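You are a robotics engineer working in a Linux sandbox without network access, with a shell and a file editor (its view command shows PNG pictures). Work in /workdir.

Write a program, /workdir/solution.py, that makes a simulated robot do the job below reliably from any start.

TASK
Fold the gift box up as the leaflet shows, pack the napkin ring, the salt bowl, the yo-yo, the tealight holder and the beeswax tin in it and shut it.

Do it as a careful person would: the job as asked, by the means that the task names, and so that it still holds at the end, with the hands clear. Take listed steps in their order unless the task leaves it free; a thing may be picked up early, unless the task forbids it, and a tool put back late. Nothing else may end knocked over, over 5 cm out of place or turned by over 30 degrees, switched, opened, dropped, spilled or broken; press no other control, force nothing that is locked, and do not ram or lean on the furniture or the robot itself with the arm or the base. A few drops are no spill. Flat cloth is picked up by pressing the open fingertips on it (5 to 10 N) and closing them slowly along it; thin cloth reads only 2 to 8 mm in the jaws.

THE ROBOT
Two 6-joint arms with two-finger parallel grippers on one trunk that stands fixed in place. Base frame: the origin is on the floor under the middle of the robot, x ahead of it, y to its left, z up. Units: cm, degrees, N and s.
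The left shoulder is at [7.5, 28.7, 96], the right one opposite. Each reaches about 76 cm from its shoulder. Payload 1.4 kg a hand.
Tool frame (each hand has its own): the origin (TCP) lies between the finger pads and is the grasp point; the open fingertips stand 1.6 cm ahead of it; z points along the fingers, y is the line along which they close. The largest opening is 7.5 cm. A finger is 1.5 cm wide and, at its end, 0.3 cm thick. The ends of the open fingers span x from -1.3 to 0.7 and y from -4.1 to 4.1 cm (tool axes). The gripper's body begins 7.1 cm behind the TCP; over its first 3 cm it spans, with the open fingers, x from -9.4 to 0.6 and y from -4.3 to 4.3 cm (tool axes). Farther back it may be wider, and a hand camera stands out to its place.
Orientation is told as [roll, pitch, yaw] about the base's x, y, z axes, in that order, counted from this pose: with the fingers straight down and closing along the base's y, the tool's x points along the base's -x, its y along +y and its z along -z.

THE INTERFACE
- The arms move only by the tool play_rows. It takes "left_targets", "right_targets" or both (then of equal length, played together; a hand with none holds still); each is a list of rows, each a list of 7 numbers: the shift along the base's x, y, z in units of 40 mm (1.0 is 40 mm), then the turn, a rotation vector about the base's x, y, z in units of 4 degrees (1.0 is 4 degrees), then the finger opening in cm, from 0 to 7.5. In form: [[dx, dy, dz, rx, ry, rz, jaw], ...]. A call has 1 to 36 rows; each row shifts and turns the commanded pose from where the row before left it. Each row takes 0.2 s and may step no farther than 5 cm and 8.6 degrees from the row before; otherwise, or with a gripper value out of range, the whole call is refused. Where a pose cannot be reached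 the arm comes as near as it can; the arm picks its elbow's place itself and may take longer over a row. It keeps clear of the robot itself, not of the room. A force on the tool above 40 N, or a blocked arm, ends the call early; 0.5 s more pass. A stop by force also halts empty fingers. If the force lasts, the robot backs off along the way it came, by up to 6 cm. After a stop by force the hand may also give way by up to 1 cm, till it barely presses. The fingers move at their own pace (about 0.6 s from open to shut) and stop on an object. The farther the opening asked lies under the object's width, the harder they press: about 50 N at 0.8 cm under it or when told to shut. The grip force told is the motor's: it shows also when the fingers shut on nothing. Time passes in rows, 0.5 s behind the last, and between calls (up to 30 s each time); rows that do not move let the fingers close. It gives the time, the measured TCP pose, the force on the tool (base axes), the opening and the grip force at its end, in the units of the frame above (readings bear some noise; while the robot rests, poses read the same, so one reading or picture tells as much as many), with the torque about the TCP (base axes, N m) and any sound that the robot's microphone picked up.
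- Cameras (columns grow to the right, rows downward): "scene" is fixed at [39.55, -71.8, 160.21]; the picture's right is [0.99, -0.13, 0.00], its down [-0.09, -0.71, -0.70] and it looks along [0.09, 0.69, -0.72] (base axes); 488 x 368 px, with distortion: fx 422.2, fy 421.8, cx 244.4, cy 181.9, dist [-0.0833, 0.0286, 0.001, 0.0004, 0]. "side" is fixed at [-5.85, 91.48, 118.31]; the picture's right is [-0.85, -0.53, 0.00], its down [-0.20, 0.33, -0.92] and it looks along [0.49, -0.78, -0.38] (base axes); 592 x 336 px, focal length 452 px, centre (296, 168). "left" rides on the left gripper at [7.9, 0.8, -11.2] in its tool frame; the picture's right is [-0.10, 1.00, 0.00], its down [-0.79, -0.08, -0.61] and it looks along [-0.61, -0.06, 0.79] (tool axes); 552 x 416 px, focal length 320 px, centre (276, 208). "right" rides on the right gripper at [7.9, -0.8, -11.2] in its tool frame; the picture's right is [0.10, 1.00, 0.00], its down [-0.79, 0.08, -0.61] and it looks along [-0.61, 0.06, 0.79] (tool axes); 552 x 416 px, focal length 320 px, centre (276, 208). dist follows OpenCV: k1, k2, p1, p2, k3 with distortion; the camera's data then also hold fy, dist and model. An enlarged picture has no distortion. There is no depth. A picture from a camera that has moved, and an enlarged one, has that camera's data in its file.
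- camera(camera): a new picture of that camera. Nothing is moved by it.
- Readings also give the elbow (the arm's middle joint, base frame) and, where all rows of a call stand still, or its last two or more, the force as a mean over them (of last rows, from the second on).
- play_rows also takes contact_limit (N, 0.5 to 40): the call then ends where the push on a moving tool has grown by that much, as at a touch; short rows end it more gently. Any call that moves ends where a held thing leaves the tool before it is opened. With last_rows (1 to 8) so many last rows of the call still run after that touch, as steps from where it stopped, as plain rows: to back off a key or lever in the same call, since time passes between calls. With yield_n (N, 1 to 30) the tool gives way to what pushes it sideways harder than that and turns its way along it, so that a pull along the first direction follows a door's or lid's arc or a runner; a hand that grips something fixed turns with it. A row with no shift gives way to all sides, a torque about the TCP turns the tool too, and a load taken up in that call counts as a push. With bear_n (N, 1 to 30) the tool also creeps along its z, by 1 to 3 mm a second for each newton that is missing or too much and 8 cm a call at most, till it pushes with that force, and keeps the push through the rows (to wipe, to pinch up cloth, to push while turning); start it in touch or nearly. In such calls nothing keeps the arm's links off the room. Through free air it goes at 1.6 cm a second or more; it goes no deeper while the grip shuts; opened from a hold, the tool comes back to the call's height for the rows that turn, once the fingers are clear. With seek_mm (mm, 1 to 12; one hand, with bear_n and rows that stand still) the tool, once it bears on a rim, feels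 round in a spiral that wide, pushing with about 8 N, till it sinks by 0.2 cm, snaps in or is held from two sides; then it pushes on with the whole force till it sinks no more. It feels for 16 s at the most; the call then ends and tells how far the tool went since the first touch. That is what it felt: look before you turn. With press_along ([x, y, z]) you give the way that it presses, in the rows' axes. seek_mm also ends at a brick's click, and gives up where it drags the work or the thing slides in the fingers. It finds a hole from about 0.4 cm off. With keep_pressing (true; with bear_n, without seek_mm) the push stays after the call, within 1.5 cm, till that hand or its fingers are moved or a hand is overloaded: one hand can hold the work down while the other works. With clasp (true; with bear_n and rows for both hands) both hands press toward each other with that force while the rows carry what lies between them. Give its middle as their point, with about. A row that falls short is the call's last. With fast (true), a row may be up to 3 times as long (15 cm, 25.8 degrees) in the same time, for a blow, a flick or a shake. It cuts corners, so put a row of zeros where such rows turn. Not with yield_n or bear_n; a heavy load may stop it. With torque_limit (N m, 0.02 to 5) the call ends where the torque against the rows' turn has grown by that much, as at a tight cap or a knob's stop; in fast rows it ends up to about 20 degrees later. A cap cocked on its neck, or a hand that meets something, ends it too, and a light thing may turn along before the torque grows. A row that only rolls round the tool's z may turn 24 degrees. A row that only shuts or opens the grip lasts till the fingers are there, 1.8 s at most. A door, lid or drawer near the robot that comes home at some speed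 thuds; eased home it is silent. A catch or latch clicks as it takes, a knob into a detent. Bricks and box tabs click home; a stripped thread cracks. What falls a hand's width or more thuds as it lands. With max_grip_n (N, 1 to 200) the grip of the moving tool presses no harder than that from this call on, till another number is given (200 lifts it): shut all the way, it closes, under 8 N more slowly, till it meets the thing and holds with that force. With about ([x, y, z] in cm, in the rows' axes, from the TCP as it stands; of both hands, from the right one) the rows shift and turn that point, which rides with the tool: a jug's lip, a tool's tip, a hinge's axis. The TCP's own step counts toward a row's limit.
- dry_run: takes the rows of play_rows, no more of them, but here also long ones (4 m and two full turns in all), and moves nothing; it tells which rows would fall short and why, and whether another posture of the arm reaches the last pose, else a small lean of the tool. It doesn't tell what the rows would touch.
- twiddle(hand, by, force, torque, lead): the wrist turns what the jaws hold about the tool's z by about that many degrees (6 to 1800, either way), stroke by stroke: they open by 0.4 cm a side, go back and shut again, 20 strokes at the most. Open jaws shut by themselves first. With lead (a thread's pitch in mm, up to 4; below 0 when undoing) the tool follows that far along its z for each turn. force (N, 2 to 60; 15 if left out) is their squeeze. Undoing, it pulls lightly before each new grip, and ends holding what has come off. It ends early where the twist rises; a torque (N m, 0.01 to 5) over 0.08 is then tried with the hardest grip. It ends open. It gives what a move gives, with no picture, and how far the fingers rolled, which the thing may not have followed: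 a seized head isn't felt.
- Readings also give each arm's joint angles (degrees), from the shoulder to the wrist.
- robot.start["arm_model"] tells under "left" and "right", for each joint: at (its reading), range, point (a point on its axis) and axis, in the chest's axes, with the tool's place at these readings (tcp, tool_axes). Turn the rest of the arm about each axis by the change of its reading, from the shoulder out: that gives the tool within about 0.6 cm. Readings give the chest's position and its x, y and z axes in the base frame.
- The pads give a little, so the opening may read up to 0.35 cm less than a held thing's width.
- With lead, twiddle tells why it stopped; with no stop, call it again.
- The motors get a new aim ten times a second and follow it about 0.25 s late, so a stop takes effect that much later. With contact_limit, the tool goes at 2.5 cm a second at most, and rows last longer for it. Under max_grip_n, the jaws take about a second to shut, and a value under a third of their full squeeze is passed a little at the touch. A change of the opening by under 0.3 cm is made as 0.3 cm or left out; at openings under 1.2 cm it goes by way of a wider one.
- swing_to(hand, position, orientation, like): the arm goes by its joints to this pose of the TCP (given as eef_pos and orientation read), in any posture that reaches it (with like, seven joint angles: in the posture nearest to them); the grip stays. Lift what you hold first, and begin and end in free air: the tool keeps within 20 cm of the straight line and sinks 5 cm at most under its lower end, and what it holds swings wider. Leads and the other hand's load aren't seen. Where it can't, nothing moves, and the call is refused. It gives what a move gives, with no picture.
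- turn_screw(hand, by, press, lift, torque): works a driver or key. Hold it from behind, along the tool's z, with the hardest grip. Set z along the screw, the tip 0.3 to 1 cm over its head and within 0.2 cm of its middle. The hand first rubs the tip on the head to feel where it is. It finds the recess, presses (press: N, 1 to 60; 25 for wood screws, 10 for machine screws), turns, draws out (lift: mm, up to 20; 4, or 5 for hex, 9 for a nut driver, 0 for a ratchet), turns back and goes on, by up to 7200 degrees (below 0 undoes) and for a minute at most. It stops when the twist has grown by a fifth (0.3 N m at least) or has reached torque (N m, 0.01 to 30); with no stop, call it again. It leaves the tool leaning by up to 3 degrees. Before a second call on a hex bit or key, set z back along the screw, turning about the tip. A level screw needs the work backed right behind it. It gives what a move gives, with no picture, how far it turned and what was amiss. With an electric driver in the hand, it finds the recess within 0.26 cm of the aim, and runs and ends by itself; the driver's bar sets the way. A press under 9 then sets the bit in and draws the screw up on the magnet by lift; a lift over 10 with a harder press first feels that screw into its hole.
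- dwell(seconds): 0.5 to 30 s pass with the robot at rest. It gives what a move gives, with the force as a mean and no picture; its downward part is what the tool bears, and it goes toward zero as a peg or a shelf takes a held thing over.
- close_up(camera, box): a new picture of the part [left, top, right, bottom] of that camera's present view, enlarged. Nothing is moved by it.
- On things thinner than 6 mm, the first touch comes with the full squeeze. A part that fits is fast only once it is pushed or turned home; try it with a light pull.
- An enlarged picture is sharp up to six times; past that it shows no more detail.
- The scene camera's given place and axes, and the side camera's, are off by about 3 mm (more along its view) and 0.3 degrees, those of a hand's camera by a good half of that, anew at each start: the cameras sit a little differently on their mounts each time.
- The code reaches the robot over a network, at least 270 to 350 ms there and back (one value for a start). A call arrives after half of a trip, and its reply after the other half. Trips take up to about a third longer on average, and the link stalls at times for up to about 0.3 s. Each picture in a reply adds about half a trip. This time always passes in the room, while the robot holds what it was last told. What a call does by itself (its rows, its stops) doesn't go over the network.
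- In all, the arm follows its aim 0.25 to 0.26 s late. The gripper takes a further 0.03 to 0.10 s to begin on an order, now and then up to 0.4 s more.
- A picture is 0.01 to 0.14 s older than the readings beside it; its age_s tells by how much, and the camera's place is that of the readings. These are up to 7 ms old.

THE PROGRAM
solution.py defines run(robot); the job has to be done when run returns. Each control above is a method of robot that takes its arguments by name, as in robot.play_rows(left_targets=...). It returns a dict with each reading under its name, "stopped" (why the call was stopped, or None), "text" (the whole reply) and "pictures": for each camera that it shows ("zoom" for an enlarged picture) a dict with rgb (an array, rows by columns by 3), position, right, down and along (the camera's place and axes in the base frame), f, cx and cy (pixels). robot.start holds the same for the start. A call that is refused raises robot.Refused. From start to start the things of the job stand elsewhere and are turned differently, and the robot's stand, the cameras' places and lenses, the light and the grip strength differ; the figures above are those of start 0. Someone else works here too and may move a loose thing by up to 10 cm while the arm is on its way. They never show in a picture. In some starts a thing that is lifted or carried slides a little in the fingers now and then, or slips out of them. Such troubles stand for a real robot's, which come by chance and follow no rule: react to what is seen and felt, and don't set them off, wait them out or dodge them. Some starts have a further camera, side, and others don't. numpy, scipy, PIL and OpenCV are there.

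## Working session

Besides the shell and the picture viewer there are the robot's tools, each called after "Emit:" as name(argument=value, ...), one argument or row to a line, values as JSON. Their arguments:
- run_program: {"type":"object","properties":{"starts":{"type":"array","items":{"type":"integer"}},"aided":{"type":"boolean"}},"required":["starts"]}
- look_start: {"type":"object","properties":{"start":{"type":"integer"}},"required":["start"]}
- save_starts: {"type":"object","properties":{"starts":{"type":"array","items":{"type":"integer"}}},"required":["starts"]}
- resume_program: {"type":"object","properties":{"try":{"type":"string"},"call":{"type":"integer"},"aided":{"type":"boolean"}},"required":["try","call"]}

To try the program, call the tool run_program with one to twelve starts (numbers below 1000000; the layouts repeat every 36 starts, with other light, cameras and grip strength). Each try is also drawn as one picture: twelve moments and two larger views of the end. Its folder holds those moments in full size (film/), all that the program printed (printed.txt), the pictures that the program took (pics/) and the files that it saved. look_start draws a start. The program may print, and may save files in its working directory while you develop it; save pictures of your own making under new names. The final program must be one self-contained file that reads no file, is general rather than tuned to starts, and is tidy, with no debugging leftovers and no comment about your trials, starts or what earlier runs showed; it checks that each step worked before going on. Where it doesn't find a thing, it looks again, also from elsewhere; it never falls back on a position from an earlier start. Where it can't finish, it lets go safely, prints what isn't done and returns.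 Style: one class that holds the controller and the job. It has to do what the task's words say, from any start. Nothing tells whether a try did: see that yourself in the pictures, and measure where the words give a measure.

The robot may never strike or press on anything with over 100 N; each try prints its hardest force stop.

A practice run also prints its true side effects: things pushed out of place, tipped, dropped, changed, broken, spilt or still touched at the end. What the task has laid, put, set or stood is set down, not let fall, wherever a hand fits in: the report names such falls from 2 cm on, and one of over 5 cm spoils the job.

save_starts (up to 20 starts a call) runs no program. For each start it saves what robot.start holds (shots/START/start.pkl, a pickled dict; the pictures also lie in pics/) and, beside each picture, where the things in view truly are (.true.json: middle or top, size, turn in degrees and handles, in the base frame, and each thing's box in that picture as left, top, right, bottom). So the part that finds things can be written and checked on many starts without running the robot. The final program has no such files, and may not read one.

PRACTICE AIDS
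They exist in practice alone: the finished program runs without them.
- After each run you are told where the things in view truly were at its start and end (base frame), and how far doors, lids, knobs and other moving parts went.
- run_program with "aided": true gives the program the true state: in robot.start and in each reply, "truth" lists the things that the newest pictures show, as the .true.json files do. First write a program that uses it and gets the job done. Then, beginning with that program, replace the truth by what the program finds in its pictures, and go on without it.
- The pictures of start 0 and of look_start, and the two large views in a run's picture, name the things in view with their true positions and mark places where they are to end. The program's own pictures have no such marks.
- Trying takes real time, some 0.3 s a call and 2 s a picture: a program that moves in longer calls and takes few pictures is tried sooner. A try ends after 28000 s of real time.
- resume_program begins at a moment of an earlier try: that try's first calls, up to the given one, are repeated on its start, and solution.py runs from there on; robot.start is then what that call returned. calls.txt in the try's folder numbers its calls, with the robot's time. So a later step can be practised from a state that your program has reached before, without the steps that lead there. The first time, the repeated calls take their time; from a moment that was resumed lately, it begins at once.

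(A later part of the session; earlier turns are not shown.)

```bash
cd /workdir; cat src/4_seeing.py src/5_gifts.py
```

```text
    # -------------------------------------------------------------------------------- seeing

    def own_fingers(self, view, hand, width):
        """The pixels of a hand's camera that its own gripper hides."""
        solids = [[(x, y, -7) for x in (1.2, -10) for y in (-6, 6)] + [(-10, y, -16) for y in (-6, 6)]]
        for g in (1, -1):
            solids.append([(x, g * (width / 2 + y), z)
                           for z, back, thick in ((1.6, -0.7, 0.3), (-3, -4.5, 1.9), (-7, -9.4, 2.6))
                           for x in (0.6, back) for y in (0, thick)])
        return grown(draw(view, [apply(inv(MOUNT[hand]), solid) for solid in solids]), 11)

    def make_view(self, camera, picture):
        rgb, f = picture['rgb'], picture['f']
        centre = np.array((picture['cx'], picture['cy'])) - 0.5
        if 'dist' in picture:
            lens, plain = (np.array([(f, 0, centre[0]), (0, fy, centre[1]), (0, 0, 1)])
                           for fy in (picture.get('fy', f), f))
            rgb = cv2.undistort(rgb, lens, np.array(picture['dist'], float), None, plain)
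        view = dict(camera=camera, rgb=cv2.GaussianBlur(rgb.astype(np.float32), (0, 0), 0.7), f=f,
                    centre=centre, pose=pose(axes(picture['along'], picture['down']), picture['position']))
        blocks = apply(inv(view['pose']), BASE_PLATE)
        hidden = draw(view, blocks[blocks[..., 2].min(1) > 1])
        if camera in HANDS:
            view['angles'] = self.angles(camera)
            view['pose'] = true_camera(camera, view['angles'], self.error[camera])
            hidden[self.own_fingers(view, camera, self.opening(camera))] = 1
        for hand in set(HANDS) - {camera}:
            ends = capsules(hand, joints(hand, self.place_of(hand))[0], self.opening(hand))
            beads = apply(inv(view['pose']), np.linspace(*ends, 12)).reshape(-1, 3)
            for bead, radius in zip(beads, np.tile(RADIUS + 1.8, 12)):
                if bead[2] > 0.3 * norm(bead):
                    cv2.circle(hidden, pixels(view, bead).astype(int), int(f * radius / bead[2]), 1, -1)
        view['clear'] = (hidden == 0).astype(np.float32)
        colours = self.colours.get(camera) or table_and_card(view)
        if colours:
            view['table'], view['tan'] = colours
            warmth = np.array((1, 0, -view['table'][0] / view['table'][2]), np.float32)
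            view['card'] = np.clip(2.5 * (view['rgb'] @ warmth) / (view['tan'] @ warmth) - 0.4, 0, 1)
        return view

    def shot(self, camera):
        """A new view, taken once the soft arms have stopped swaying."""
        self.wait(1.2)
        return self.make_view(camera, self.robot.camera(camera=camera)['pictures'][camera])

    def viewpoints(self, hand, points, toward, distance, scatter=0.25):
        """Free postures that show the points from about this way and distance, and their merits."""
        random = np.random.default_rng(1)
        count, middle = 5000, points.mean(0)
        way = unit(unit(toward) + random.normal(size=(count, 3)) * scatter)
        away = distance * random.uniform(0.75, 1.3, (count, 1))
        cameras = pose(axes(way, random.normal(size=(count, 3))) @ rx(random.uniform(-22, -8, count))
                       @ ry(random.uniform(-15, 15, count)), middle - way * away)
        q, margin = joints(hand, cameras @ inv(MOUNT[hand]))
        kept = np.flatnonzero((margin > 9) & (abs(q[:, 4] - 90) < 60))[:250]
        if len(kept):
            gaps = self.clearance(hand, q[kept], self.aim[hand]['width'], self.obstacles())
            kept = kept[(gaps > (3, 7, 3, 4)).all(1)]
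        if not len(kept):
            if scatter > 0.9:
                raise RuntimeError(f'the {hand} hand finds no place to look from')
            return self.viewpoints(hand, points, toward, distance * 1.15, scatter + 0.2)
        clear = (~self.own_fingers(HAND_LENS, hand, self.aim[hand]['width'])).astype(np.float32)
        clear[:12] = clear[:, :12] = clear[:, -12:] = 0
        shown = sample(clear, pixels(HAND_LENS, apply(inv(cameras[kept])[:, None], points))) > 0.9
        other = OTHER[hand]
        a, b = capsules(other, self.angles(other), self.opening(other))
        eyes = cameras[kept, None, None, :3, 3]
        shown &= (segment_gap(eyes, points[:, None], a, b) > RADIUS + 1.5).all(-1)
        merit = shown.mean(1) - 0.6 * norm(way[kept] - unit(toward)) ** 2 - 0.2 * away[kept, 0] / distance
        return q[kept], merit

    def view_of(self, hand, points, toward=(0, 0, -1), distance=35):
        """Goes to a good place near by from which to see the points, and takes a picture."""
        q, merit = self.viewpoints(hand, points, toward, distance)
        self.take_posture(hand, q[np.argmax(merit - abs(q - self.angles(hand)).max(1) / 600)])
        return self.shot(hand)

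    def find_blank(self):
        """Finds the flat blank, roughly, in the pictures of all cameras."""
        for attempt in range(2):
            views = [self.shot(camera) for camera in self.robot.start['pictures']]
            views = [view for view in views if 'card' in view]
            box = search_box(views, {}, range(-180, 180, 3)) if views else None
            for view in sorted(views, key=lambda view: view['camera'] in HANDS):
                slack = 3 if view['camera'] in HANDS else 0.1
                fit = fit_box([view], box, {}, (3, 3, slack, slack, slack, 6))
                if fit.share > 0.6:
                    self.box = on_table(*fit.box[:2, 3], yaw_of(fit.box))
                    return
            for hand in HANDS:
                self.take_posture(hand, (15 + 15 * attempt, -5, 75, 78, 90, 0))
        raise RuntimeError("the box's blank is nowhere to be seen")

    def solve_errors(self, sightings, first):
        """Fits both arms' calibration and the blank's place to the sightings; gives the misfit."""
        def split(x):
            return dict(zip(HANDS, USUAL_ERROR + ERROR_SPREAD * x[3:].reshape(2, -1)))

        def blank(x):
            return first @ pose(rz(x[2]), (x[0], x[1], 0))

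        def misfit(x):
            gaps = []
            for hand, error in split(x).items():
                if sightings[hand]:
                    q, seen, weight = map(np.array, zip(*sightings[hand]))
                    off = offset(inv(true_camera(hand, q, error) @ seen) @ blank(x))
                    gaps.append(4 * (weight @ off[..., None]).ravel())
            return np.r_[np.concatenate(gaps), x]

        result = least_squares(misfit, np.zeros(3 + 2 * len(USUAL_ERROR)), method='lm', ftol=1e-3)
        self.error, self.box = split(result.x), blank(result.x)
        for hand in HANDS:
            self.aim[hand]['pose'] = true_tool(hand, self.posture[hand], self.error[hand])
        return norm(result.fun[:-len(result.x)].reshape(-1, 6)) / 4

    def calibrate(self):
        """Learns where the hands and the table's edge truly are, by looking at the blank from many postures."""
        self.find_blank()
        sightings, first, views = {hand: [] for hand in HANDS}, self.box, []
        for hand in HANDS:
            self.park(OTHER[hand])
            self.move(hand, Key(width=0, squeeze=0))
            outline = apply(self.box, CORNERS[(CORNERS[:, 1] < 20) & (CORNERS[:, 2] == 0)][::2])
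            q, merit = self.viewpoints(hand, outline, (0, 0, -1), 36, 0.45)
            q = q[np.argsort(-merit)[:max(len(q) * 2 // 3, 12)]]
            chosen = [0]
            while len(chosen) < 11:
                chosen.append(np.argmax(norm((q[:, None] - q[chosen]) * (1, 1, 1, 1, 1, 0.6)).min(1)))
            here = q[0]
            while chosen:
                chosen.sort(key=lambda i: abs(q[i] - here).max())
                here = q[chosen.pop(0)]
                self.take_posture(hand, here)
                views.append(view := self.shot(hand))
                if 'card' not in view:
                    continue
                fit = fit_box([view], self.box, {}, (8, 8, 8, 15, 15, 15))
                if fit.share > 0.6:
                    self.colours[hand] = view['table'], view['tan']
                    sightings[hand].append((view['angles'], inv(view['pose']) @ fit.box, fit.weight))
                    misfits = self.solve_errors(sightings, first)[-len(sightings[hand]):]
                    if misfits.max() > 2.5 and len(misfits) > 3:
                        del sightings[hand][np.argmax(misfits)]
                        self.solve_errors(sightings, first)
            if len(sightings[hand]) < 8:
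                raise RuntimeError(f"the {hand} hand's pictures of the blank don't agree")
        for view in views:
            view['pose'] = true_camera(view['camera'], view['angles'], self.error[view['camera']])
        self.edge = near_edge(views, map(self.box_pixels, views))

    def box_pixels(self, view):
        return grown(draw_box(view, self.box @ panel_poses(self.folds)), 4)

    def scan(self, hand, xs, ys):
        """Views, one after the other, of what has not been seen yet of this part of the table."""
        unseen = np.array(list(itertools.product(range(*xs, 4), range(*ys, 4), [TABLE])))
        self.park(OTHER[hand])
        self.move(hand, Key(width=0, squeeze=0))
        while len(unseen) > 2:
            patch = max(norm(unseen[:, None] - unseen) < 21, key=sum)
            view = self.view_of(hand, unseen[patch], ((unseen[patch, 0].mean() - 30) / 45, 0, -1), 42)
            yield view
            clear = cv2.erode(view['clear'], np.ones((51, 51)), borderValue=0)
            seen = sample(clear, pixels(view, apply(inv(view['pose']), unseen[None])))[0] > 0.5
            unseen = unseen[~seen if seen.any() else ~patch]

    def identify(self, views):
        """Picks the gifts that are not packed yet out of the views; tells whether all are there."""
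        names, groups = [name for name in GIFTS if name not in self.packed], []
        for view in views:
            for xy, looks in spot_things(view, self.box_pixels(view)):
                group = next((g for g in groups if norm(g[0][0] - xy) < 3), None)
                if group is None:
                    groups.append(group := [])
                group.append((xy, looks, view))
        misfit = np.array([[np.percentile([unlikeness(g[1], name) for g in group], 30)
                            for group in groups] for name in names])
        self.gifts = {name: place for name, place in self.gifts.items() if name in self.packed}
        for i, j in zip(*linear_sum_assignment(misfit + [1 / len(group) for group in groups])):
            if misfit[i, j] < 3:
                xy, _, view = min(groups[j], key=lambda g: norm(g[2]['pose'][:2, 3] - g[0]))
                self.gifts[names[i]] = fit_gift(view, self.box_pixels(view), names[i], xy)
        return len(self.gifts) == len(GIFTS)

    def find_gifts(self):
        """Looks the table over until all the gifts are found."""
        views = []
        for part in (('right', (20, 73), (-42, 15)), ('left', (18, 75), (-2, 50)),
                     ('right', (18, 71), (-52, 5))):
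            for view in self.scan(*part):
                views.append(view)
                if self.identify(views):
                    return
        raise RuntimeError('not found: ' + ', '.join(set(GIFTS) - set(self.gifts)))

    def survey(self):
        """Finds the gifts, the bare table, and the leaflet and the wall behind the work."""
        views = [*self.scan('right', (20, 73), (-42, 15)), *self.scan('left', (46, 75), (14, 59))]
        if not self.identify(views):
            self.find_gifts()
        plans = [from_above(view, not_table(view) * ~self.box_pixels(view)) for view in views]
        seen = sum(shown for _, shown in plans)
        taken = sum(things * shown for things, shown in plans) > 0.6 * seen
        for place in self.gifts.values():
            taken[norm(GRID - place[:2, 3]) < 5.5] = False
        self.bare = (seen > 0) & ~taken & (GRID[..., 0] > self.edge)
        behind = ndimage.binary_opening(ndimage.binary_closing(taken, iterations=2), iterations=3)
        behind = behind & (GRID[..., 0] > 42) | (GRID[..., 0] > 90)
        foot = [GRID[np.argmax(behind[:, j]), j] for j in range(0, GRID.shape[1], 4)]
        self.backdrop = np.array([(x + 0.3 * up, y, TABLE + up)
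                                  for x, y in foot if -30 < y < 64 for up in range(0, 31, 3)])

    def look(self, hand, free=(), of=('floor', 'left side', 'right side', 'front', 'back'),
             toward=(0, 0, -1), distance=36):
        """Measures the box's place, and the free folds within their ranges, with one hand's camera."""
        for attempt in range(3):
            shown = np.isin(CORNER_PANEL, [INDEX[name] for name in (*of, *free)])
            points = apply(self.box @ panel_poses(self.folds)[CORNER_PANEL], CORNERS)[shown][::2]
            view = self.view_of(hand, points, self.box[:3, :3] @ toward, distance + 7 * attempt)
            if self.measure(view, self.box, free):
                return view
            yaws = yaw_of(self.box) + np.arange(-39, 40, 3)
            if self.level() and self.measure(view, search_box([view], self.folds, yaws), free):
                return view
        raise RuntimeError("the box doesn't look as it should")

    def look_among(self, hand, shapes, toward=(0, 0.1, -1)):
        """Finds out which of these sets of folds the box has, and measures its place."""
        view = self.view_of(hand, apply(self.box, turned((15, 0), (10, 8))), self.box[:3, :3] @ toward, 38)
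        self.folds.update(max(shapes, key=lambda s: fit_box([view], self.box, {**self.folds, **s}, ON_TABLE).cover))
        if not self.measure(view, self.box, {}):
            self.look(hand)

    def level(self):
        return self.box[2, 2] > cos(3)

    def measure(self, view, box, free):
        gifts = [apply(inv(view['pose']) @ place, turned((3.6, 0), (3.6, 2.4))) for place in self.gifts.values()]
        view = {**view, 'clear': view['clear'] * (draw(view, gifts) == 0)}
        spread = ON_TABLE if self.level() else (2, 2, 1.5, 5, 5, 6)
        fit = fit_box([view], box, self.folds, spread, free)
        doubted = {name: (0, 100) for name in fit.amiss if name in self.folds and 'ear' not in name}
        if doubted:
            other = fit_box([view], fit.box, self.folds, spread, {**dict(free), **doubted})
            fit = other if other.share > fit.share + 0.05 else fit
        if fit.share > 0.6:
            self.frame = self.box = on_table(*fit.box[:2, 3], yaw_of(fit.box)) if self.level() else fit.box
            self.folds.update(fit.folds)
        return fit.share > 0.6

    # ----------------------------------------------------------------------- handling the gifts

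    def room(self, hand, poses, width, points):
        """How much room the arm has at each of these tool poses; below 0 it doesn't fit."""
        q, margin = joints(hand, poses)
        room = np.minimum(margin, self.motor_angles(hand, poses)[1] - 1) / 5
        fits = np.flatnonzero(room > 0)
        for part in np.array_split(fits, len(fits) // 100 + 1) if len(fits) else []:
            body, table, things, _ = self.clearance(hand, q[part], width, points).T
            room[part] = np.min([room[part], body - 1, 10 * table - 2, 3 * things], 0)
        return np.minimum(room, 2.5)

    def plan_grasp(self, hand, name, spots):
        """The best way to take a gift to one of the spots: tool axes, grip height, skew and spot; or None.

        A square gift may be taken a little askew: the jaws turn it as they close.
        """
        place, gift = self.gifts.pop(name), GIFTS[name]
        points = self.obstacles()
        self.gifts[name] = place
        sides = (range(0, 360, 90), (0, -14, 14)) if 'square' in gift else (range(0, 360, 15), [0])
        azimuth, skew, dip, lean = np.array(list(itertools.product(*sides, range(40, 116, 5), (0, -12, 12)))).T
        R, height = pointing(azimuth, dip, 180) @ rx(lean), 0.6 + abs(lean) / 20
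        grips, places = pose(R, np.outer(height, (0, 0, 1)) - TIP * R[:, :, 2]), place @ pose(rz(skew))
        room = np.minimum(self.room(hand, places @ grips, 7.5, points),
                          self.room(hand, places @ pose(R, (0, 0, 4) - (5 + TIP) * R[:, :, 2]), 7.5, points))
        cost = abs(dip - 78) / 40 + abs(lean) / 10 + abs(skew) / 7
        best, choice = -np.inf, None
        for i in sorted(np.flatnonzero(room > 0), key=lambda i: cost[i] - room[i])[:150]:
            if room[i] - cost[i] <= best:
                break
            there = np.minimum(self.room(hand, spots @ grips[i], gift['width'] + 0.6, points), room[i])
            wrist = abs(joints(hand, spots @ grips[i])[0] - joints(hand, places[i] @ grips[i])[0])[:, 5]
            merit = np.where((there > 0) & (wrist < 120), there - cost[i] - wrist / 300, -np.inf)
            for j in np.argsort(-merit)[:3]:
                if merit[j] > best:
                    path = np.r_[self.carry_path(hand, places[i], spots[j]), [spots[j] @ pose(p=(0, 0, 7))]]
                    if self.room(hand, path @ grips[i], gift['width'], points).min() > 0:
                        best, choice = merit[j], (R[i], height[i], skew[i], spots[j])
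        return choice

    def check_gift(self, view, name):
        """Tells from a close view whether the gift still stands where it was taken to be."""
        was, ignored = self.gifts[name], self.box_pixels(view)
        for xy, looks in spot_things(view, ignored):
            if norm(xy - was[:2, 3]) < 3.5 and unlikeness(looks, name) < 4.5:
                moved = inv(was) @ fit_gift(view, ignored, name, xy)
                turn = (yaw_of(moved) + 45) % 90 - 45 if 'square' in GIFTS[name] else 0
                self.gifts[name] = was @ pose(rz(turn), moved[:3, 3])
                return norm(moved[:3, 3]) < 1.2 and abs(turn) < 10
        self.find_gifts()
        return False

    def holds(self, hand, name):
        return abs(self.opening(hand) + 0.1 - GIFTS[name]['width']) < 0.55

    def transfer(self, hand, name, R, height, skew, spot):
        """Takes a gift to the spot; tells whether it did."""
        width = GIFTS[name]['width']
        self.park(OTHER[hand])
        self.frame = self.gifts[name] @ pose(rz(skew))
        self.move(hand, Key(width=7.5, squeeze=0, tip=(0, 0)))
        ready = Key(R=R, at=(0, 0, 4) - 5 * R[:, 2])
        if R[2, 2] < -sin(58):
            self.travel(hand, ready)
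            view = self.shot(hand)
        else:
            view = self.view_of(hand, apply(self.frame, turned((5, 0))), distance=26)
        if not self.check_gift(view, name):
            return False
        self.frame = place = self.gifts[name] @ pose(rz(skew))
        self.travel(hand, ready)
        self.move(hand, Key(R=R, at=(0, 0, 3.6)), Key(at=(0, 0, height), speed=0.6))
        self.carrier = hand
        self.move(hand, Key(width=width, squeeze=1.3, rows=3), hold=3, max_grip_n=25)
        if self.holds(hand, name):
            path = inv(place) @ self.carry_path(hand, place, spot) @ pose(R, (0, 0, height))
            self.move(hand, Key(by=(0, 0, 2), speed=1), *[Key(R=M[:3, :3], at=M[:3, 3]) for M in path])
        if self.holds(hand, name):
            self.frame = spot
            self.move(hand, Key(at=(0, 0, height + 1.2), speed=1), Key(at=(0, 0, height), speed=0.3))
        arrived, self.carrier = self.holds(hand, name), None
        self.move(hand, Key(width=max(width, self.opening(hand)) + 0.7, squeeze=0, rows=3),
                  Key(rows=2), Key(by=(0, 0, 3), speed=1), Key(by=(0, 0, 4)))
        if arrived:
            self.gifts[name] = spot
        return arrived

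    def carry_path(self, hand, here, there):
        """Poses that swing a gift round the shoulder between two places, over the gifts and the walls."""
        (x0, y0, z0), (x1, y1, z1) = here[:3, 3] - SHOULDER[hand], there[:3, 3] - SHOULDER[hand]
        sweep = atan2(y1, x1) - atan2(y0, x0)
        twist = sweep + (yaw_of(there @ inv(here)) - sweep + 180) % 360 - 180
        t = np.linspace(0, 1, int(max(np.hypot(x1 - x0, y1 - y0) / 1.7, abs(twist) / 5.5)) + 2)
        out = np.linspace((np.hypot(x0, y0), 0, z0 + 3.4), (np.hypot(x1, y1), 0, z1 + 3.4), len(t))
        at = apply(pose(rz(atan2(y0, x0) + t * sweep), SHOULDER[hand]), out)
        if self.folds:
            at[:, 2] += np.interp(abs(apply(inv(self.box), at)[:, :2]).max(1), (15, 19), (3.6, 0))
        return pose(rz(t * twist) @ here[:3, :3], at)

    def make_room(self):
        """Sets aside the gifts that lie where the box is to pass, or too far off to pack.

        What only the left hand can reach, it sets down within reach of the right one.
        """
        needed = {'right': cKDTree(self.workspace()[:, :2]), 'left': cKDTree(box_points(self.box, self.folds)[:, :2])}
        cells = GRID[::2, ::2].reshape(-1, 2)
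        margin = (CELL * ndimage.distance_transform_edt(self.bare))[::2, ::2].ravel()
        cells = cells[(margin > 4) & (cKDTree(self.backdrop[:, :2]).query(cells)[0] > 7) & (cells[:, 1] < 0)
                      & (abs(norm(cells - SHOULDER['right'][:2]) - 41.5) < 15.5)]

        def in_the_way(name):
            xy = self.gifts[name][:2, 3]
            return needed['right'].query(xy)[0] < 4.5 or not 24 < norm(xy - SHOULDER['right'][:2]) < 59

        def choices():
            for hand, name in itertools.product(HANDS[::-1], filter(in_the_way, self.gifts)):
                if (hand, name) in moved:
                    continue
                others = np.array([place[:2, 3] for other, place in self.gifts.items() if other != name])
                free = cells[(cKDTree(others).query(cells)[0] > 8.3) & (needed[hand].query(cells)[0] > 5.5)]
                for x, y in sorted(free, key=lambda xy: norm((xy - (48, -12)) * (0.6, 1)))[:60:12]:
                    choice = self.plan_grasp(hand, name, on_table(x, y, np.arange(0, 360, 15)))
                    if choice:
                        yield hand, name, *choice

        moved = set()
        for _ in range(14):
            choice = next(choices(), None)
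            if not choice:
                return
            if self.transfer(*choice):
                moved.add(choice[:2])
```

```bash
cd /workdir; cat src/6_tray.py
```

```text
    # --------------------------------------------------------------------------- folding the tray

    def depth(self):
        """How far from the robot the table is free."""
        return self.backdrop[abs(self.backdrop[:, 1] - 17) < 28, 0].min()

    def bench(self, g):
        """Where both hands can work on a side: before the leaflet, with that side on the table."""
        x = max(np.clip(self.depth() - 21, 35, 39), self.edge + (10.7 if g < 0 else 5.5))
        return on_table(x, np.interp(x, (39, 43), (7.5, 1)) if g > 0 else np.interp(x, (42, 48), (7.5, -1)))

    def last_station(self):
        """Where the box is packed and shut."""
        return max(43, self.edge + 11.5), -9, 15

    def bench_for_strokes(self, g):
        x, yaw = (min(self.bench(g)[0, 3], 38), 0) if g > 0 else (37.5, 8)
        return on_table(max(x, self.edge + 8 - 2 * g), 14, yaw)

    def drawn_nearer(self):
        return self.box @ pose(p=(min(max(40, self.edge + 8.5) - self.box[0, 3], 0) / self.box[0, 0], 0, 0))

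    def workspace(self):
        """Points on all of the table that the box, and the hand before its front wall, will pass over."""
        stops = [self.box, self.drawn_nearer(), self.bench_for_strokes(1), self.bench(1), self.bench(-1)]
        points = [box_points(a @ nudge(t * offset(inv(a) @ b)), {})
                  for a, b in zip(stops, stops[1:]) for t in np.linspace(0, 1, 5)]
        points += [box_points(station(*place), TRAY) for place in ((43, -9, 36), self.last_station())]
        points.append(apply(self.bench(-1), list(itertools.product(range(-9, 2), range(-32, -19), [0]))))
        return np.vstack(points)

    def draw_nearer(self):
        """Pulls the flat blank toward the robot with two fingertips behind its far edge."""
        goal = self.drawn_nearer()
        shift = (inv(self.box) @ goal)[:3, 3]

        def keys(dip, along):
            return [Key(R=pointing(0, dip, 180), at=(15.8, along, 5), tip=(0.6, 0), width=7.5, squeeze=0),
                    Key(by=(0, 0, -3.8)), Key(by=(0, 0, -1.4), speed=0.3), Key(push=(0, 0, -2)),
                    Key(by=shift - (1.8, 0, 0), speed=0.6)]

        self.frame = self.box
        hand, *way = max(itertools.product(HANDS, range(45, 81, 5), (6, 4, 8)),
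                         key=lambda w: min(self.ease(w[0], keys(*w[1:])), 3) + w[1] / 50 - abs(w[2] - 6) / 4)
        self.park(OTHER[hand])
        self.travel(hand, keys(*way)[0])
        self.move(hand, *keys(*way), Key(by=(0.5, 0, 2), push=(0, 0, 0)), Key(by=(0, 0, 4)))
        self.box = goal

    def side_hinge(self, g):
        """The frame on a side's crease, with x toward the box's middle."""
        return self.box @ pose(rz(90 + 90 * g), (9.15 * g, 0, 0))

    def stroke_keys(self, g, flip, along, roll):
        """The keys above a side's crease, on the floor beside it, and rolled over."""
        angle = self.folds[f'{FLANK[g]} side']
        inside = min(2.6, 7.1 - WALL * cos(angle))
        return [Key(R=upright(flip, -3), at=(inside, along, 3.5 + WALL * sin(angle)), tip=(0, flip),
                    width=7.5, squeeze=0),
                Key(R=upright(flip, -4), at=(inside, along, THICKNESS), push=(0, 0, -18)),
                Key(R=upright(flip, roll), by=(-1, 0, 0), width=5), Key(by=(0, 0, 6), width=7.5, push=(0, 0, 0))]

    def plan_stroke(self, g):
        """The best way to lift a side by its edge: hand, flip, place along the crease and roll; or None."""
        self.frame = self.side_hinge(g)
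        rolls = (30, 38, 46) if self.folds[f'{FLANK[g]} side'] > 6 else (30,)
        ways = []
        for hand, flip, along, roll in itertools.product(HANDS, (1, -1), (0, -3, 3, -6, 6), rolls):
            ease = self.ease(hand, self.stroke_keys(g, flip, along, roll))
            if ease > 0.3 and apply(self.frame, (2.3, along, 0))[0] > self.edge + 1.5:
                ways.append((min(ease, 3) - abs(along) / 10 + roll / 10, hand, flip, along, roll))
        return max(ways)[1:] if ways else None

    def stroke(self, g, hand, flip, along, roll, grip):
        """Holds the floor down with one finger and lifts the side's edge with the other one's pad."""
        above, beside, _, away = self.stroke_keys(g, flip, along, roll)
        span = beside['at'][0] + WALL * cos(self.folds[f'{FLANK[g]} side'])
        self.park(OTHER[hand])
        self.frame = self.side_hinge(g)
        self.travel(hand, above)
        self.touch_down(hand, beside['at'], 12 + grip / 2)
        self.move(hand, Key(R=beside['R']), Key(width=span - 0.3, squeeze=6, rows=2), hold=2, max_grip_n=grip)
        width = self.opening(hand)
        self.move(hand, Key(R=upright(flip), width=width),
                  Key(R=upright(flip, roll), by=(-1, 0, 0), width=width - 1.6, push=(0, 0, -grip - 2), turn=5), hold=20)
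        self.move(hand, Key(tip=(0, 0), width=7.5, squeeze=0, push=(0, 0, 0)), away)
        self.look_at_side(hand, g)

    def look_at_side(self, hand, g):
        self.move(hand, Key(width=0, squeeze=0, tip=(0, 0)))
        ears = [f'{FLANK[g]} {end} ear' for end in END.values()]
        self.look(hand, {f'{FLANK[g]} side': (0, 95)}, ('floor', 'front', *ears), (-0.2 * g, -0.3, -1))

    def slide_box(self, goal):
        """Takes the box by a standing side and slides it to the goal."""
        shift = goal @ inv(self.box)

        def merit(g, hand, flip, along, roll, pitch):
            keys = [Key(R=M[:3, :3] @ upright(flip, roll, pitch), at=apply(M, (-1, along, z)), tip=(0, 0), width=7)
                    for M in (self.side_hinge(g), shift @ self.side_hinge(g)) for z in (1.5, 7.5)]
            ease = self.ease(hand, keys)
            return min(ease, 4, 5 * ease) - abs(pitch) / 50 - abs(along + 4 * g) / 20 - abs(roll + 8) / 9

        self.frame = np.eye(4)
        angles = {g: self.folds[f'{flank} side'] for g, flank in FLANK.items()}
        standing = [g for g in angles if angles[g] >= min(max(angles.values()), STANDING)]
        places = (0, 3, -3) if any(name.endswith('ear') for name in self.folds) else (0, 4, -4, 7, -7)
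        g, hand, flip, along, roll, pitch = max(
            itertools.product(standing, HANDS, (1, -1), places, (-8, 0), (0, -20, 20)), key=lambda way: merit(*way))
        R, at = upright(flip, roll, pitch), ry(roll) @ (0, along, 1.5)
        self.park(OTHER[hand])
        self.frame = self.side_hinge(g)
        self.travel(hand, Key(R=R, at=at + (-1, 0, 6), tip=(0, 0), width=7, squeeze=0))
        self.move(hand, Key(by=(0, 0, -6)), Key(at=at, width=0, rows=5), hold=6, max_grip_n=30)
        self.box, self.frame = goal, shift @ self.frame
        self.move(hand, Key(R=R, at=at + (0, 0, 0.1), speed=1, turn=2.5), Key(at=at, rows=2),
                  Key(by=(-1, 0, 0), width=7, rows=8), Key(by=(0, 0, 6.5)))
        self.look_at_side(hand, g)

    def raise_sides(self):
        """Lifts both sides stroke by stroke, bringing the blank to where the arm can do it."""
        sides = {g: f'{flank} side' for g, flank in FLANK.items()}
        grips = itertools.cycle((14, 18, 11))
        for g, side in sides.items():
            if side in self.folds:
                self.look_at_side('left', g)
            self.folds.setdefault(side, 0)
        for _ in range(30):
            angles = {g: self.folds[side] for g, side in sides.items()}
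            low = sorted((g for g in sides if angles[g] < STANDING), key=lambda g: -g - angles[g])
            if not low:
                return
            g, way = next(((g, way) for g in low if (way := self.plan_stroke(g))), (low[0], None))
            cramped = cKDTree(self.backdrop).query(box_points(self.box, self.folds))[0].min() < 3.5
            if way and not (cramped and len(low) == 1):
                self.stroke(g, *way, next(grips) if angles[g] < 12 else 11)
            elif max(angles.values()) > 38:
                self.slide_box(self.bench_for_strokes(g))
            else:
                self.draw_nearer()
                self.look('left')
        raise RuntimeError("the sides don't stay up")

    def to_bench(self, g):
        for _ in range(2):
            if norm(offset(inv(self.bench(g)) @ self.box) / (1.5, 3, 1, 1, 1, 6)) > 1:
                self.slide_box(self.bench(g))

    def crease_side(self, g):
        """Holds the floor down and bends a side far over, so that it springs back to upright."""
        side = f'{FLANK[g]} side'

        def key(angle):
            x, _, z = ry(angle) @ (-WALL, 0, 0) + ry(max(angle, 90)) @ (1.6, 0, -0.2)
            return Key(at=(g * (9.15 - x), -3.5, z + THICKNESS / 2),
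                       push=np.clip((angle - 55) / 9, 0, 8) * np.array((-g * sin(angle), 0, cos(angle))))

        if self.folds[side] < STANDING:
            self.raise_sides()
        self.to_bench(g)
        start = key(self.folds[side])['at']
        self.park('left')
        self.travel('right', Key(R=facing('right', -5 * (g > 0)), at=np.add(start, (1.2 * g, 0, 4)), tip=(0.6, -g),
                                 width=4, squeeze=0))
        self.travel('left', Key(R=facing('left'), at=(0, 9, 8), tip=(0.6, 0), width=7, squeeze=0))
        self.touch_down('left', (0, 9, THICKNESS), 16)
        self.move('right', Key(by=(0, 0, -4)), *map(key, np.linspace(self.folds[side], 160, 24)), hold=28)
        self.move('right', *[Key(key(angle), push=(0, 0, 0)) for angle in range(140, 70, -10)], Key(by=(0, 0, 5)))
        self.let_go('left')
        self.folds[side] = 88
        self.park('right')
        self.look('left', {side: (0, 105)}, toward=(0.4 * g, 0, -1))
        if self.folds[side] < 80:
            raise RuntimeError(f'the {side} sinks back')

    def hold_side(self, hand, g, along):
        """Grips a side, leaning it out a little, and holds the box down by it."""
        self.travel(hand, Key(R=facing(hand, 6 * g), at=(9.6 * g, along, 7.5), tip=(0.6, 0), width=4, squeeze=0))
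        self.move(hand, Key(at=(9.25 * g, along, 1)), Key(width=0, rows=3), hold=4, max_grip_n=40)
        if not 0.05 < self.opening(hand) < 0.6:
            raise RuntimeError(f'the {FLANK[g]} side is not in the jaws')
        self.move(hand, Key(push=(0, 0, -14)))

    def fold_ear(self, g, e):
        """Swings an ear in and well past the square, while the other hand holds its side."""
        hand = 'left' if e > 0 else 'right'
        ear = f'{FLANK[g]} {END[e]} ear'

        def key(angle, z=2.5):
            return Key(at=(g * (9.15 - 3.6 * sin(angle)), e * (9.33 + 3.6 * cos(angle)), z))

        first = self.folds.get(ear, 0) - 50
        self.to_bench(g)
        self.park(OTHER[hand])
        self.travel(hand, Key(key(first, 7.5), R=facing(hand), tip=(-0.6, 0), width=0, squeeze=0))
        self.hold_side(OTHER[hand], g, -6.5 * e)
        self.move(hand, *map(key, np.linspace(first, 150, 20)), hold=25)
        self.move(hand, *map(key, (125, 100, 80, 60, 45)), key(45, 7.5))
        self.let_go(OTHER[hand])
        self.folds[ear] = 90
        self.park(OTHER[hand])
        self.look(hand)

    @staticmethod
    def front_key(y, z, roll, width, push=(0, 0, 0), **more):
        """The jaws astride the front wall; y and z place the inner finger, from the wall's foot."""
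        return Key(R=rz(90) @ upright(1, roll), at=(0, y - 9.65, z), tip=(0, 1), width=width, push=push,
                   speed=0.8, **more)

    def raise_front(self):
        """Tips the box to get the fingers under the front wall, and stands that wall up.

        The inner finger leads its far end. A wall that is curled already is caught by the outer one.
        """
        key = self.front_key
        self.to_bench(-1)
        self.park('left')
        self.travel('right', key(-13, 7, -45, 0, squeeze=0))
        self.hold_side('left', -1, 3)
        self.move('right', key(-12.5, 2, -55, 0), key(-12, 1.2, -55, 0))
        self.move('left', Key(push=(0, 0, -1)), Key(R=rx(-14) @ facing('left'), at=(-9.15, 3.4, 2.8), speed=0.3))
        self.move('right', key(-6.8, 1.2, -55, 0), key(-6.3, 3.3, -55, 0))
        self.move('left', Key(R=facing('left', 1), at=(-9.15, 3, 1), speed=0.3), Key(push=(0, 0, -18)))
        if self.folds['top'] < 25:
            self.move('right', key(-6.2, 6.1, -52, 0), key(-4.4, 7.6, -46, 0), key(-1.9, 8.5, -38, 2),
                      key(1.2, 8.6, -28, 5, (0, 3, 0)), key(3, 7.6, -20, 6, (0, 3, -3)))
        else:
            self.move('right', key(-6.2, 6.1, -52, 0), key(-1.9, 8.6, -54, 7.2), key(1.4, 8.6, -54, 7.2, (0, 2, 0)),
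                      key(2.2, 7, -43, 4.5, (0, 3, 0)), key(2.2, 5.3, -25, 3.7, (0, 2, -5)))

    def roll_front(self):
        """Rolls the wall's inner half down over the ears and squeezes the two halves together.

        The finger draws that half inward, so that the outer of the two top creases bends first.
        The jaws close on a rising slant, because the tabs ride up on the floor on their way.
        """
        key = self.front_key
        self.move('right', key(4.1, 5.3, -15, 6, (0, 2, -6)), Key(rows=8), key(4.1, 3.5, -8, 5.6, (0, 2, -6)), Key(rows=25))
        self.move('right', key(3.4, 2, 0, 4, (0, 0, -6)), key(2.9, 1.1, 5, 3.5, (0, 0, -4)))
        for grip, y, z, roll, width in ((15, 2.3, 1, 6, 2.9), (30, 1.4, 1, 4, 1.8), (50, 1.1, 1.1, 1, 1.3), (50, 1, 1.2, -4, 1.2)):
            if self.opening('right') > 1.15:
                self.move('right', key(y, z, roll, width, (0, 0, -2), squeeze=4, rows=5), hold=10, max_grip_n=grip)
        if not 0.6 < self.opening('right') < 1.6:
            raise RuntimeError("the front wall doesn't roll over")

    def sink_tabs(self, grip):
        """Slides the jaws down the squeezed wall, which draws the tabs into their slots."""
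        self.move('right', Key(tip=(0, 0), push=(0, 0, 0), width=1.3, squeeze=0, rows=4))
        self.grip_front(2.6)
        self.move('right', Key(push=(0, 0, -5), rows=4), max_grip_n=grip)
        self.move('right', Key(push=(0, 0, -1.4 * grip)), Key(at=(0, -9.3, 0.8), speed=0.1), Key(push=(0, 0, -3)),
                  max_grip_n=grip)

    def grip_front(self, z):
        self.move('right', Key(R=rz(90) @ upright(1), at=(0, -9.3, z), push=(0, 0, 0)),
                  Key(width=0.9, squeeze=0.9, rows=3), hold=4, max_grip_n=50)
        if not 0.6 < self.opening('right') < 1.3:
            raise RuntimeError('the front wall is not in the jaws')

    def above_front(self):
        self.travel('right', Key(self.front_key(0.35, 8, 0, 4, squeeze=0), tip=(0, 0)))

    def fold_front(self):
        """Rolls the front wall over the ears and presses it down until its tabs click into the floor."""
        self.look_at_front()
        if self.folds['front'] < 75:
            self.heard.clear()
            self.raise_front()
            self.folds.update(front=52, top=52, inner=60)
            self.roll_front()
        else:
            self.above_front()
        for grip in (14, 17, 19, 17):
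            self.sink_tabs(grip)
            if self.heard.count('click') >= 2:
                break
        self.folds.update(TRAY)
        self.move('right', Key(width=1.25, squeeze=0, rows=3), Key(width=3, rows=6))
        self.free_hands()
        self.park('left')
        self.travel('right', Key(R=upright(-1), at=(0, -9.3, 8), tip=(0, 0), width=7.5, squeeze=0))
        self.touch_down('right', (0, -9.3, 5.2), 26)
        self.move('right', Key(rows=15))
        self.let_go('right')
        self.look_at_front()
        if self.heard.count('click') < 2 or self.folds['front'] < 75:
            raise RuntimeError("the front wall's tabs have not clicked home")

    def look_at_front(self):
        """Tells whether the front wall lies flat, has sprung back part of the way, or stands."""
        self.park('left')
        shapes = (0, 0, 0), (25, 0, 0), (52, 10, 10), (52, 52, 20), (52, 52, 60), (90, 90, 90)
        self.look_among('right', [dict(zip(('front', 'top', 'inner'), shape)) for shape in shapes])

    def fold_back(self):
        """Stands the tray on its back wall for a while, which bends that wall up."""
        def keys(pitch, along):
            hinge = np.array((0, 9.65, THICKNESS / 2))
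            way = [Key(R=upright(1, 0, pitch - tilt), at=hinge + rx(-tilt) @ ((-9.15, along, 2.2) - hinge),
                       tip=(0, 0), push=np.array((0, 0.2, -1)) * np.interp(tilt, (0, 60, 90), (0, 3, 14)))
                   for tilt in range(0, 96, 5)]
            return [Key(way[0], at=way[0]['at'] + (0, 0, 6), width=4, squeeze=0), *way]

        def best_way():
            self.park('right')
            self.look('left')
            return max(itertools.starmap(keys, itertools.product((36, 30, 42, 25), (3, 1))),
                       key=lambda way: min(self.ease('left', way), 1.5))

        above, *way = best_way()
        if self.ease('left', [above, *way]) < 0.8:
            self.slide_box(on_table(self.bench(-1)[0, 3], 6))
            above, *way = best_way()
        self.travel('left', above)
        self.move('left', way[0], Key(width=0, rows=3), hold=4, max_grip_n=50)
        self.move('left', *way)
        self.wait(8)
        self.move('left', *way[::-1])
        self.let_go('left')
        self.folds['back'] = 33
        self.look('left', {'back': (0, 60)}, of=('floor', 'lid'), toward=(0.3, 0, -1))
        if self.folds['back'] < 18:
            raise RuntimeError('the back wall sinks back')
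```

```bash
cd /workdir; cat src/7_lid.py src/8_job.py src/9_run.py
```

```text
    # ---------------------------------------------------------------------------- folding the lid

    def panel(self, name, **folds):
        return panel_poses({**self.folds, **folds})[INDEX[name]]

    def bring_tray(self, *goal):
        """Takes the tray by its front wall to a station, and keeps hold of it."""
        self.park('left')
        if not self.tray_held:
            self.box = on_table(*self.box[:2, 3], yaw_of(self.box))
            self.look('right')
            if self.ease('right', [self.front_key(0.35, 8, 0, 0)]) < -0.5:
                self.slide_box(self.bench(-1))
                self.park('left')
            self.above_front()
            self.grip_front(0.8)
            self.tray_held = True
        now = (*apply(self.box, (0, -9.8, 0))[:2], yaw_of(self.box), atan2(*self.box[2, 1:3]))
        self.frame = np.eye(4)
        self.move('right', Key(push=(0, 0, -1)), *[self.tray_key(station(*at)) for at in np.linspace(now, goal, 9)[1:]],
                  Key(push=(0, 0, -6)))
        self.frame = self.box = station(*goal)

    @staticmethod
    def tray_key(box):
        return Key(R=box[:3, :3] @ rz(90) @ upright(1), at=apply(box, (0, -9.3, 0.8)), speed=1, turn=3)

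    def best_station(self, keys, *ranges):
        """The station, out of these ranges, at which the left arm has most room for the keys."""
        def merit(place):
            self.frame = self.box = station(*place)
            return min(self.ease('left', keys), self.ease('right', [self.tray_key(np.eye(4))]), 3) - place[3] / 60

        box = self.box
        best = max(itertools.product(*ranges), key=merit)
        self.frame = self.box = box
        return best

    def look_at_lid(self, name, toward):
        self.move('left', Key(width=5, squeeze=0, tip=(0, 0)))
        self.look('left', {'back': (15, 50), name: (0, 110)}, ('lid', 'left wing', 'right wing', 'flap'), toward, 30)
        return self.folds[name]

    def bend_keys(self, name, R, at, out, top):
        """Keys that lead the jaws onto a panel's faces, round its crease, and back and off."""
        def key(angle, shift=0, **more):
            M = self.panel(name, **{name: angle})
            return Key(R=M[:3, :3] @ R, at=apply(M, np.add(at, shift)), **more)

        now = self.folds.get(name, 0)
        return ([key(now, out, width=5, squeeze=0, tip=(0, 0)), key(now), Key(width=0, rows=4)],
                [*map(key, np.linspace(now, top, 28))],
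                [*map(key, np.linspace(top, 0.6 * top, 11)), Key(width=2.5, rows=2), key(0.6 * top, out)])

    def bend(self, name, onto, around, off):
        self.travel('left', onto[0])
        self.move('left', *onto[1:], hold=3, max_grip_n=40)
        if not 0.05 < self.opening('left') < 0.7:
            raise RuntimeError(f'the {name} is not in the jaws')
        self.move('left', *around, hold=28)
        self.move('left', *off)

    def pinch_keys(self, g, gap):
        """Keys that lead the jaws round the lid's edge and a standing wing, shut them, and lead them off."""
        lid = self.panel('lid')
        R = axes((-g * sin(14 - 6 * g), -cos(14 - 6 * g), 0), (0, 0, -g))

        def key(inward, y, z, roll, width, squeeze=0, **pace):
            return Key(R=lid[:3, :3] @ ry(g * roll) @ R, at=apply(lid, (g * (8.7 - inward), y, z)),
                       tip=(0.6, g), width=width, squeeze=squeeze, **pace)

        return ([key(2.5, 38.5, -1.5, 10, 7.5), key(2.5, 29, -1.3, 10, 7.5), key(4.7, 29, -0.1, 45, 7.5)],
                [key(4.8, 29, 0, roll, width, width - gap, turn=3)
                 for roll, width in ((45, 6.6), (32, 5.1), (20, 3.6), (8, 2.2), (-3, gap + 0.1))],
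                [key(4.6, 29, 0, 5, 3.5), key(4, 29, -1, 15, 7.5), key(3, 29, -1, 15, 7.5), key(3, 39, -1, 15, 7.5)])

    def pinch_wing(self, g, gap):
        """Pinches a standing wing nearly flat onto the lid; tells whether the jaws got that far."""
        onto, shut, off = self.pinch_keys(g, gap)
        self.travel('left', onto[0])
        self.move('left', *onto[1:], shut[0], Key(rows=4), *shut[1:3], max_grip_n=14)
        self.move('left', *shut[3:], hold=30, max_grip_n=28 if self.opening('left') < 4.6 else 14)
        flat = self.opening('left') < 2.1
        self.move('left', *off)
        return flat

    def fold_wing(self, g):
        """Bends a wing up, then pinches it until it stays past the square."""
        wing, pinches = f'{FLANK[g]} wing', 0

        def bending():
            return self.bend_keys(wing, axes((0, -1, 0), (0, 0, -g)), (11.1 * g, 29.3, 0.15), (0, 5.5, 0), 143)

        keys = sum(bending(), [])[::3] + sum(self.pinch_keys(g, 1.6), [])
        self.bring_tray(*self.best_station(keys, (43, 41), (-9, -6), (36, 28, 20), range(8, 39, 6)))
        for _ in range(6):
            angle = self.look_at_lid(wing, (0, -0.8, -1))
            if angle > 91.5 - pinches or pinches > 2:
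                return
            if angle < 72:
                self.bend(wing, *bending())
            else:
                pinches += self.pinch_wing(g, 1.5 - 0.25 * pinches)
            self.folds[wing] = 84
        raise RuntimeError(f'the {wing} springs back')

    def fold_flap(self):
        """Bends the flap well past the square."""
        def bending():
            return self.bend_keys('flap', axes((sin(40), -cos(40), 0), (0, 0, -1)), (3, 34.5, 0.15), (-2, 4.5, 0), 120)

        self.bring_tray(*self.best_station(sum(bending(), [])[::3], (41, 43), (-6, -9), (0, 6), (0, 6, 12)))
        for _ in range(3):
            if self.look_at_lid('flap', (0.6, 0, -1)) > 60:
                return
            self.bend('flap', *bending())
            self.folds['flap'] = 70
        raise RuntimeError('the flap springs back')

    def lid_key(self, back, lid, dip, gap=0.1, tilt=0, **more):
        """The shut fingers on the lid's outside."""
        M = inv(station(0, 0, 0)) @ station(0, 0, 0, tilt) @ self.panel('lid', back=back, lid=lid)
        return Key(R=pointing(-90, dip, 80), at=apply(M, (0, 27, -gap)), tip=(0, 0), width=0, squeeze=0, **more)

    def crease_lid(self):
        """Pushes the lid up and over for a while, so that it stays high enough to get behind it."""
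        tilt = max(55 - self.folds['back'], 12)
        self.bring_tray(*self.last_station(), tilt)
        self.frame = station(*self.last_station())
        self.move('left', Key(width=0, squeeze=0))
        self.travel('left', self.lid_key(self.folds['back'] - 1, 0, 25, 2.5, tilt))
        way = ((55 - tilt, 0, 25, tilt), (44, 2, 25, 11), (54, 8, 30, 0), (63, 16, 40, 0), (72, 28, 45, 0), (80, 38, 45, 0))
        self.move_both({'left': [self.lid_key(*at, tilt=tilt) for *at, tilt in way],
                        'right': [self.tray_key(inv(self.frame) @ station(*self.last_station(), at[3])) for at in way]})
        self.box = self.frame
        self.wait(10)
        self.move('left', self.lid_key(72, 28, 45), self.lid_key(58, 22, 40), self.lid_key(40, 15, 25), Key(by=(0, 3, -1)))
        self.folds.update(back=40, lid=9)
        self.let_go('right')
        self.park('left')

    # ------------------------------------------------------------------------ packing and shutting

    def pack(self):
        """Sets the gifts on the tray's floor: the ring in the middle and the others round it."""
        self.park('left')
        self.look('right')
        for _ in range(12):
            if len(self.packed) == len(GIFTS):
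                return
            hand, name, choice = next(self.ways_to_pack(), (None,) * 3)
            if not hand:
                raise RuntimeError('no gift can be reached')
            if self.transfer(hand, name, *choice):
                self.packed.add(name)
        raise RuntimeError('the gifts keep slipping')

    def ways_to_pack(self):
        taken = [apply(inv(self.box), self.gifts[name][:3, 3])[:2] for name in self.packed]
        for hand, name in itertools.product(HANDS[::-1], GIFTS):
            if name not in self.packed:
                places = [(0, 0.25)] if name == 'napkin ring' else itertools.product((-4.6, 4.6), (4.6, -4.1))
                for x, y in places:
                    if all(norm(other - (x, y)) > 4 for other in taken):
                        turns = np.arange(0, 360, 90 if 'square' in GIFTS[name] else 15)
                        choice = self.plan_grasp(hand, name, self.box @ pose(rz(turns), (x, y, THICKNESS)))
                        if choice:
                            yield hand, name, choice

    @staticmethod
    def tuck_key(y, z, inward=0, upward=0):
        return Key(R=pointing(85, 55, 270), at=(0, y, z), push=(0, inward, upward), tip=(0, 0), width=0,
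                   squeeze=0, speed=0.5)

    def swing_lid(self):
        """Pushes the lid over until its wings have entered the tray, which the right hand backs."""
        back, lid = self.folds['back'], self.folds['lid']
        way = [(45, 12, 25), (58, 18, 35), (72, 22, 45), (85, 28, 45), (90, 40, 45), (90, 50, 45), (90, 60, 45)]
        way = [(max(b, back), max(l, lid), dip if lid < 25 else 45) for b, l, dip in way] + [(90, 70, 45)]
        self.travel('right', self.tuck_key(-15, 5))
        self.move('right', self.tuck_key(-13, 2.5), self.tuck_key(-10.3, 2.5))
        self.move('left', Key(width=0, squeeze=0))
        self.travel('left', self.lid_key(back, lid, way[0][2], 2.5))
        self.move('left', *[self.lid_key(*at, speed=1) for at in way], hold=15)
        self.move('right', self.tuck_key(-13, 2.5), self.tuck_key(-15, 5))
        self.folds.update(back=90, lid=68)

    def leave_lid(self):
        """Takes the left hand back along the lid's arc, so that a lid that isn't home can follow it."""
        self.move('left', Key(push=(0, 0, 0)),
                  *[self.lid_key(90, lid, 45, 2) for lid in np.arange(min(self.folds['lid'], 85), 14, -10)])
        self.park('left')
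        self.look_among('right', [dict(back=88, lid=92, flap=88), dict(back=88, lid=75, flap=70),
                                  *[dict(back=45, lid=lid, flap=62) for lid in (20, 38, 56)]], (0.5, 0.2, -1))

    def tuck_flap(self):
        """Presses the flap in behind the front wall with one hand while the other brings the lid down."""
        _, y, z = apply(self.panel('flap'), (0, 36.97, 0))
        self.travel('right', self.tuck_key(y - 2.5, z - 0.8))
        way = ((70, 0, y, z - 0.9), (70, 0, -9.3, z - 1.2, 2), (70, 0, -7.6, 7, 4, 1), (74, 2, -7.5, 6, 4, 2),
               (77, 5, -7.6, 5.6, 4, 4), (80, 8, -8, 6, 3, 5), (82, 8, -8.7, 6.3, 3, 5))
        self.move_both({'left': [self.lid_key(90, at[0], 45, push=(0, 0, -at[1]), rows=4) for at in way],
                        'right': [self.tuck_key(*at[2:]) for at in way]}, hold=2)
        self.move('right', Key(push=(0, 0, 0), by=(0, -1, 0.5), rows=4), Key(by=(0, -6, 2)))
        self.move('left', self.lid_key(90, 89, 45, speed=0.3, push=(0, 0, -5)), hold=20)
        self.folds.update(back=88, lid=92, flap=88)

    def shut(self):
        """Swings the lid over, tucks the flap in and presses the lid home."""
        self.park('left')
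        self.move('right', Key(width=0, squeeze=0))
        self.look('right', {'back': (25, 90), 'lid': (0, 70)}, toward=(0.5, 0, -1))
        astray = norm(offset(inv(station(*self.last_station())) @ self.box) / (3, 3, 1, 1, 1, 8)) > 1
        if astray and self.folds['back'] + self.folds['lid'] < 115:
            self.bring_tray(*self.last_station(), 0)
            self.let_go('right')
            self.look('right')
        self.swing_lid()
        self.look('right', {'lid': (20, 80)}, toward=(0.3, 0.5, -1))
        if self.folds['lid'] > 58:
            self.tuck_flap()
        self.leave_lid()
        if self.folds['lid'] < 85:
            raise RuntimeError('the lid springs open')

    # ----------------------------------------------------------------------------------- the job

    def steps(self):
        """The steps in the leaflet's order: what is done, how often it may be tried, and the call."""
        yield 'finding the blank', 2, self.calibrate
        yield 'finding the gifts', 2, self.survey
        yield 'making room', 4, self.make_room
        yield 'raising the sides', 10, self.raise_sides
        for g, flank in FLANK.items():
            yield f'creasing the {flank} side', 3, self.crease_side, g
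        for (g, flank), (e, end) in itertools.product(reversed(FLANK.items()), END.items()):
            yield f'folding the {flank} {end} ear', 3, self.fold_ear, g, e
        yield 'folding the front wall', 4, self.fold_front
        yield 'folding the back wall', 3, self.fold_back
        for g, flank in FLANK.items():
            yield f'folding the {flank} wing', 3, self.fold_wing, g
        yield 'folding the flap', 3, self.fold_flap
        yield 'creasing the lid', 3, self.crease_lid
        yield 'packing the gifts', 4, self.pack
        yield 'shutting the lid', 4, self.shut

    def attempt(self, title, tries, step, *arguments):
        """Carries a step out; where it fails, frees the hands and begins again. Tells whether it worked."""
        for _ in range(tries):
            try:
                step(*arguments)
                return True
            except (RuntimeError, self.robot.Refused) as trouble:
                print(f'Trouble in {title}: {trouble}')
                self.free_hands()
                if self.folds and not self.tray_held:
                    with contextlib.suppress(RuntimeError, self.robot.Refused):
                        self.park('right')
                        self.look('left')
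        return False

    def work(self):
        undone = list(itertools.dropwhile(lambda step: self.attempt(*step), self.steps()))
        if undone:
            print('Not done: ' + ', '.join(step[0] for step in undone))
        else:
            print('The box is folded, packed and shut.')


def run(robot):
    GiftBoxJob(robot).work()
```

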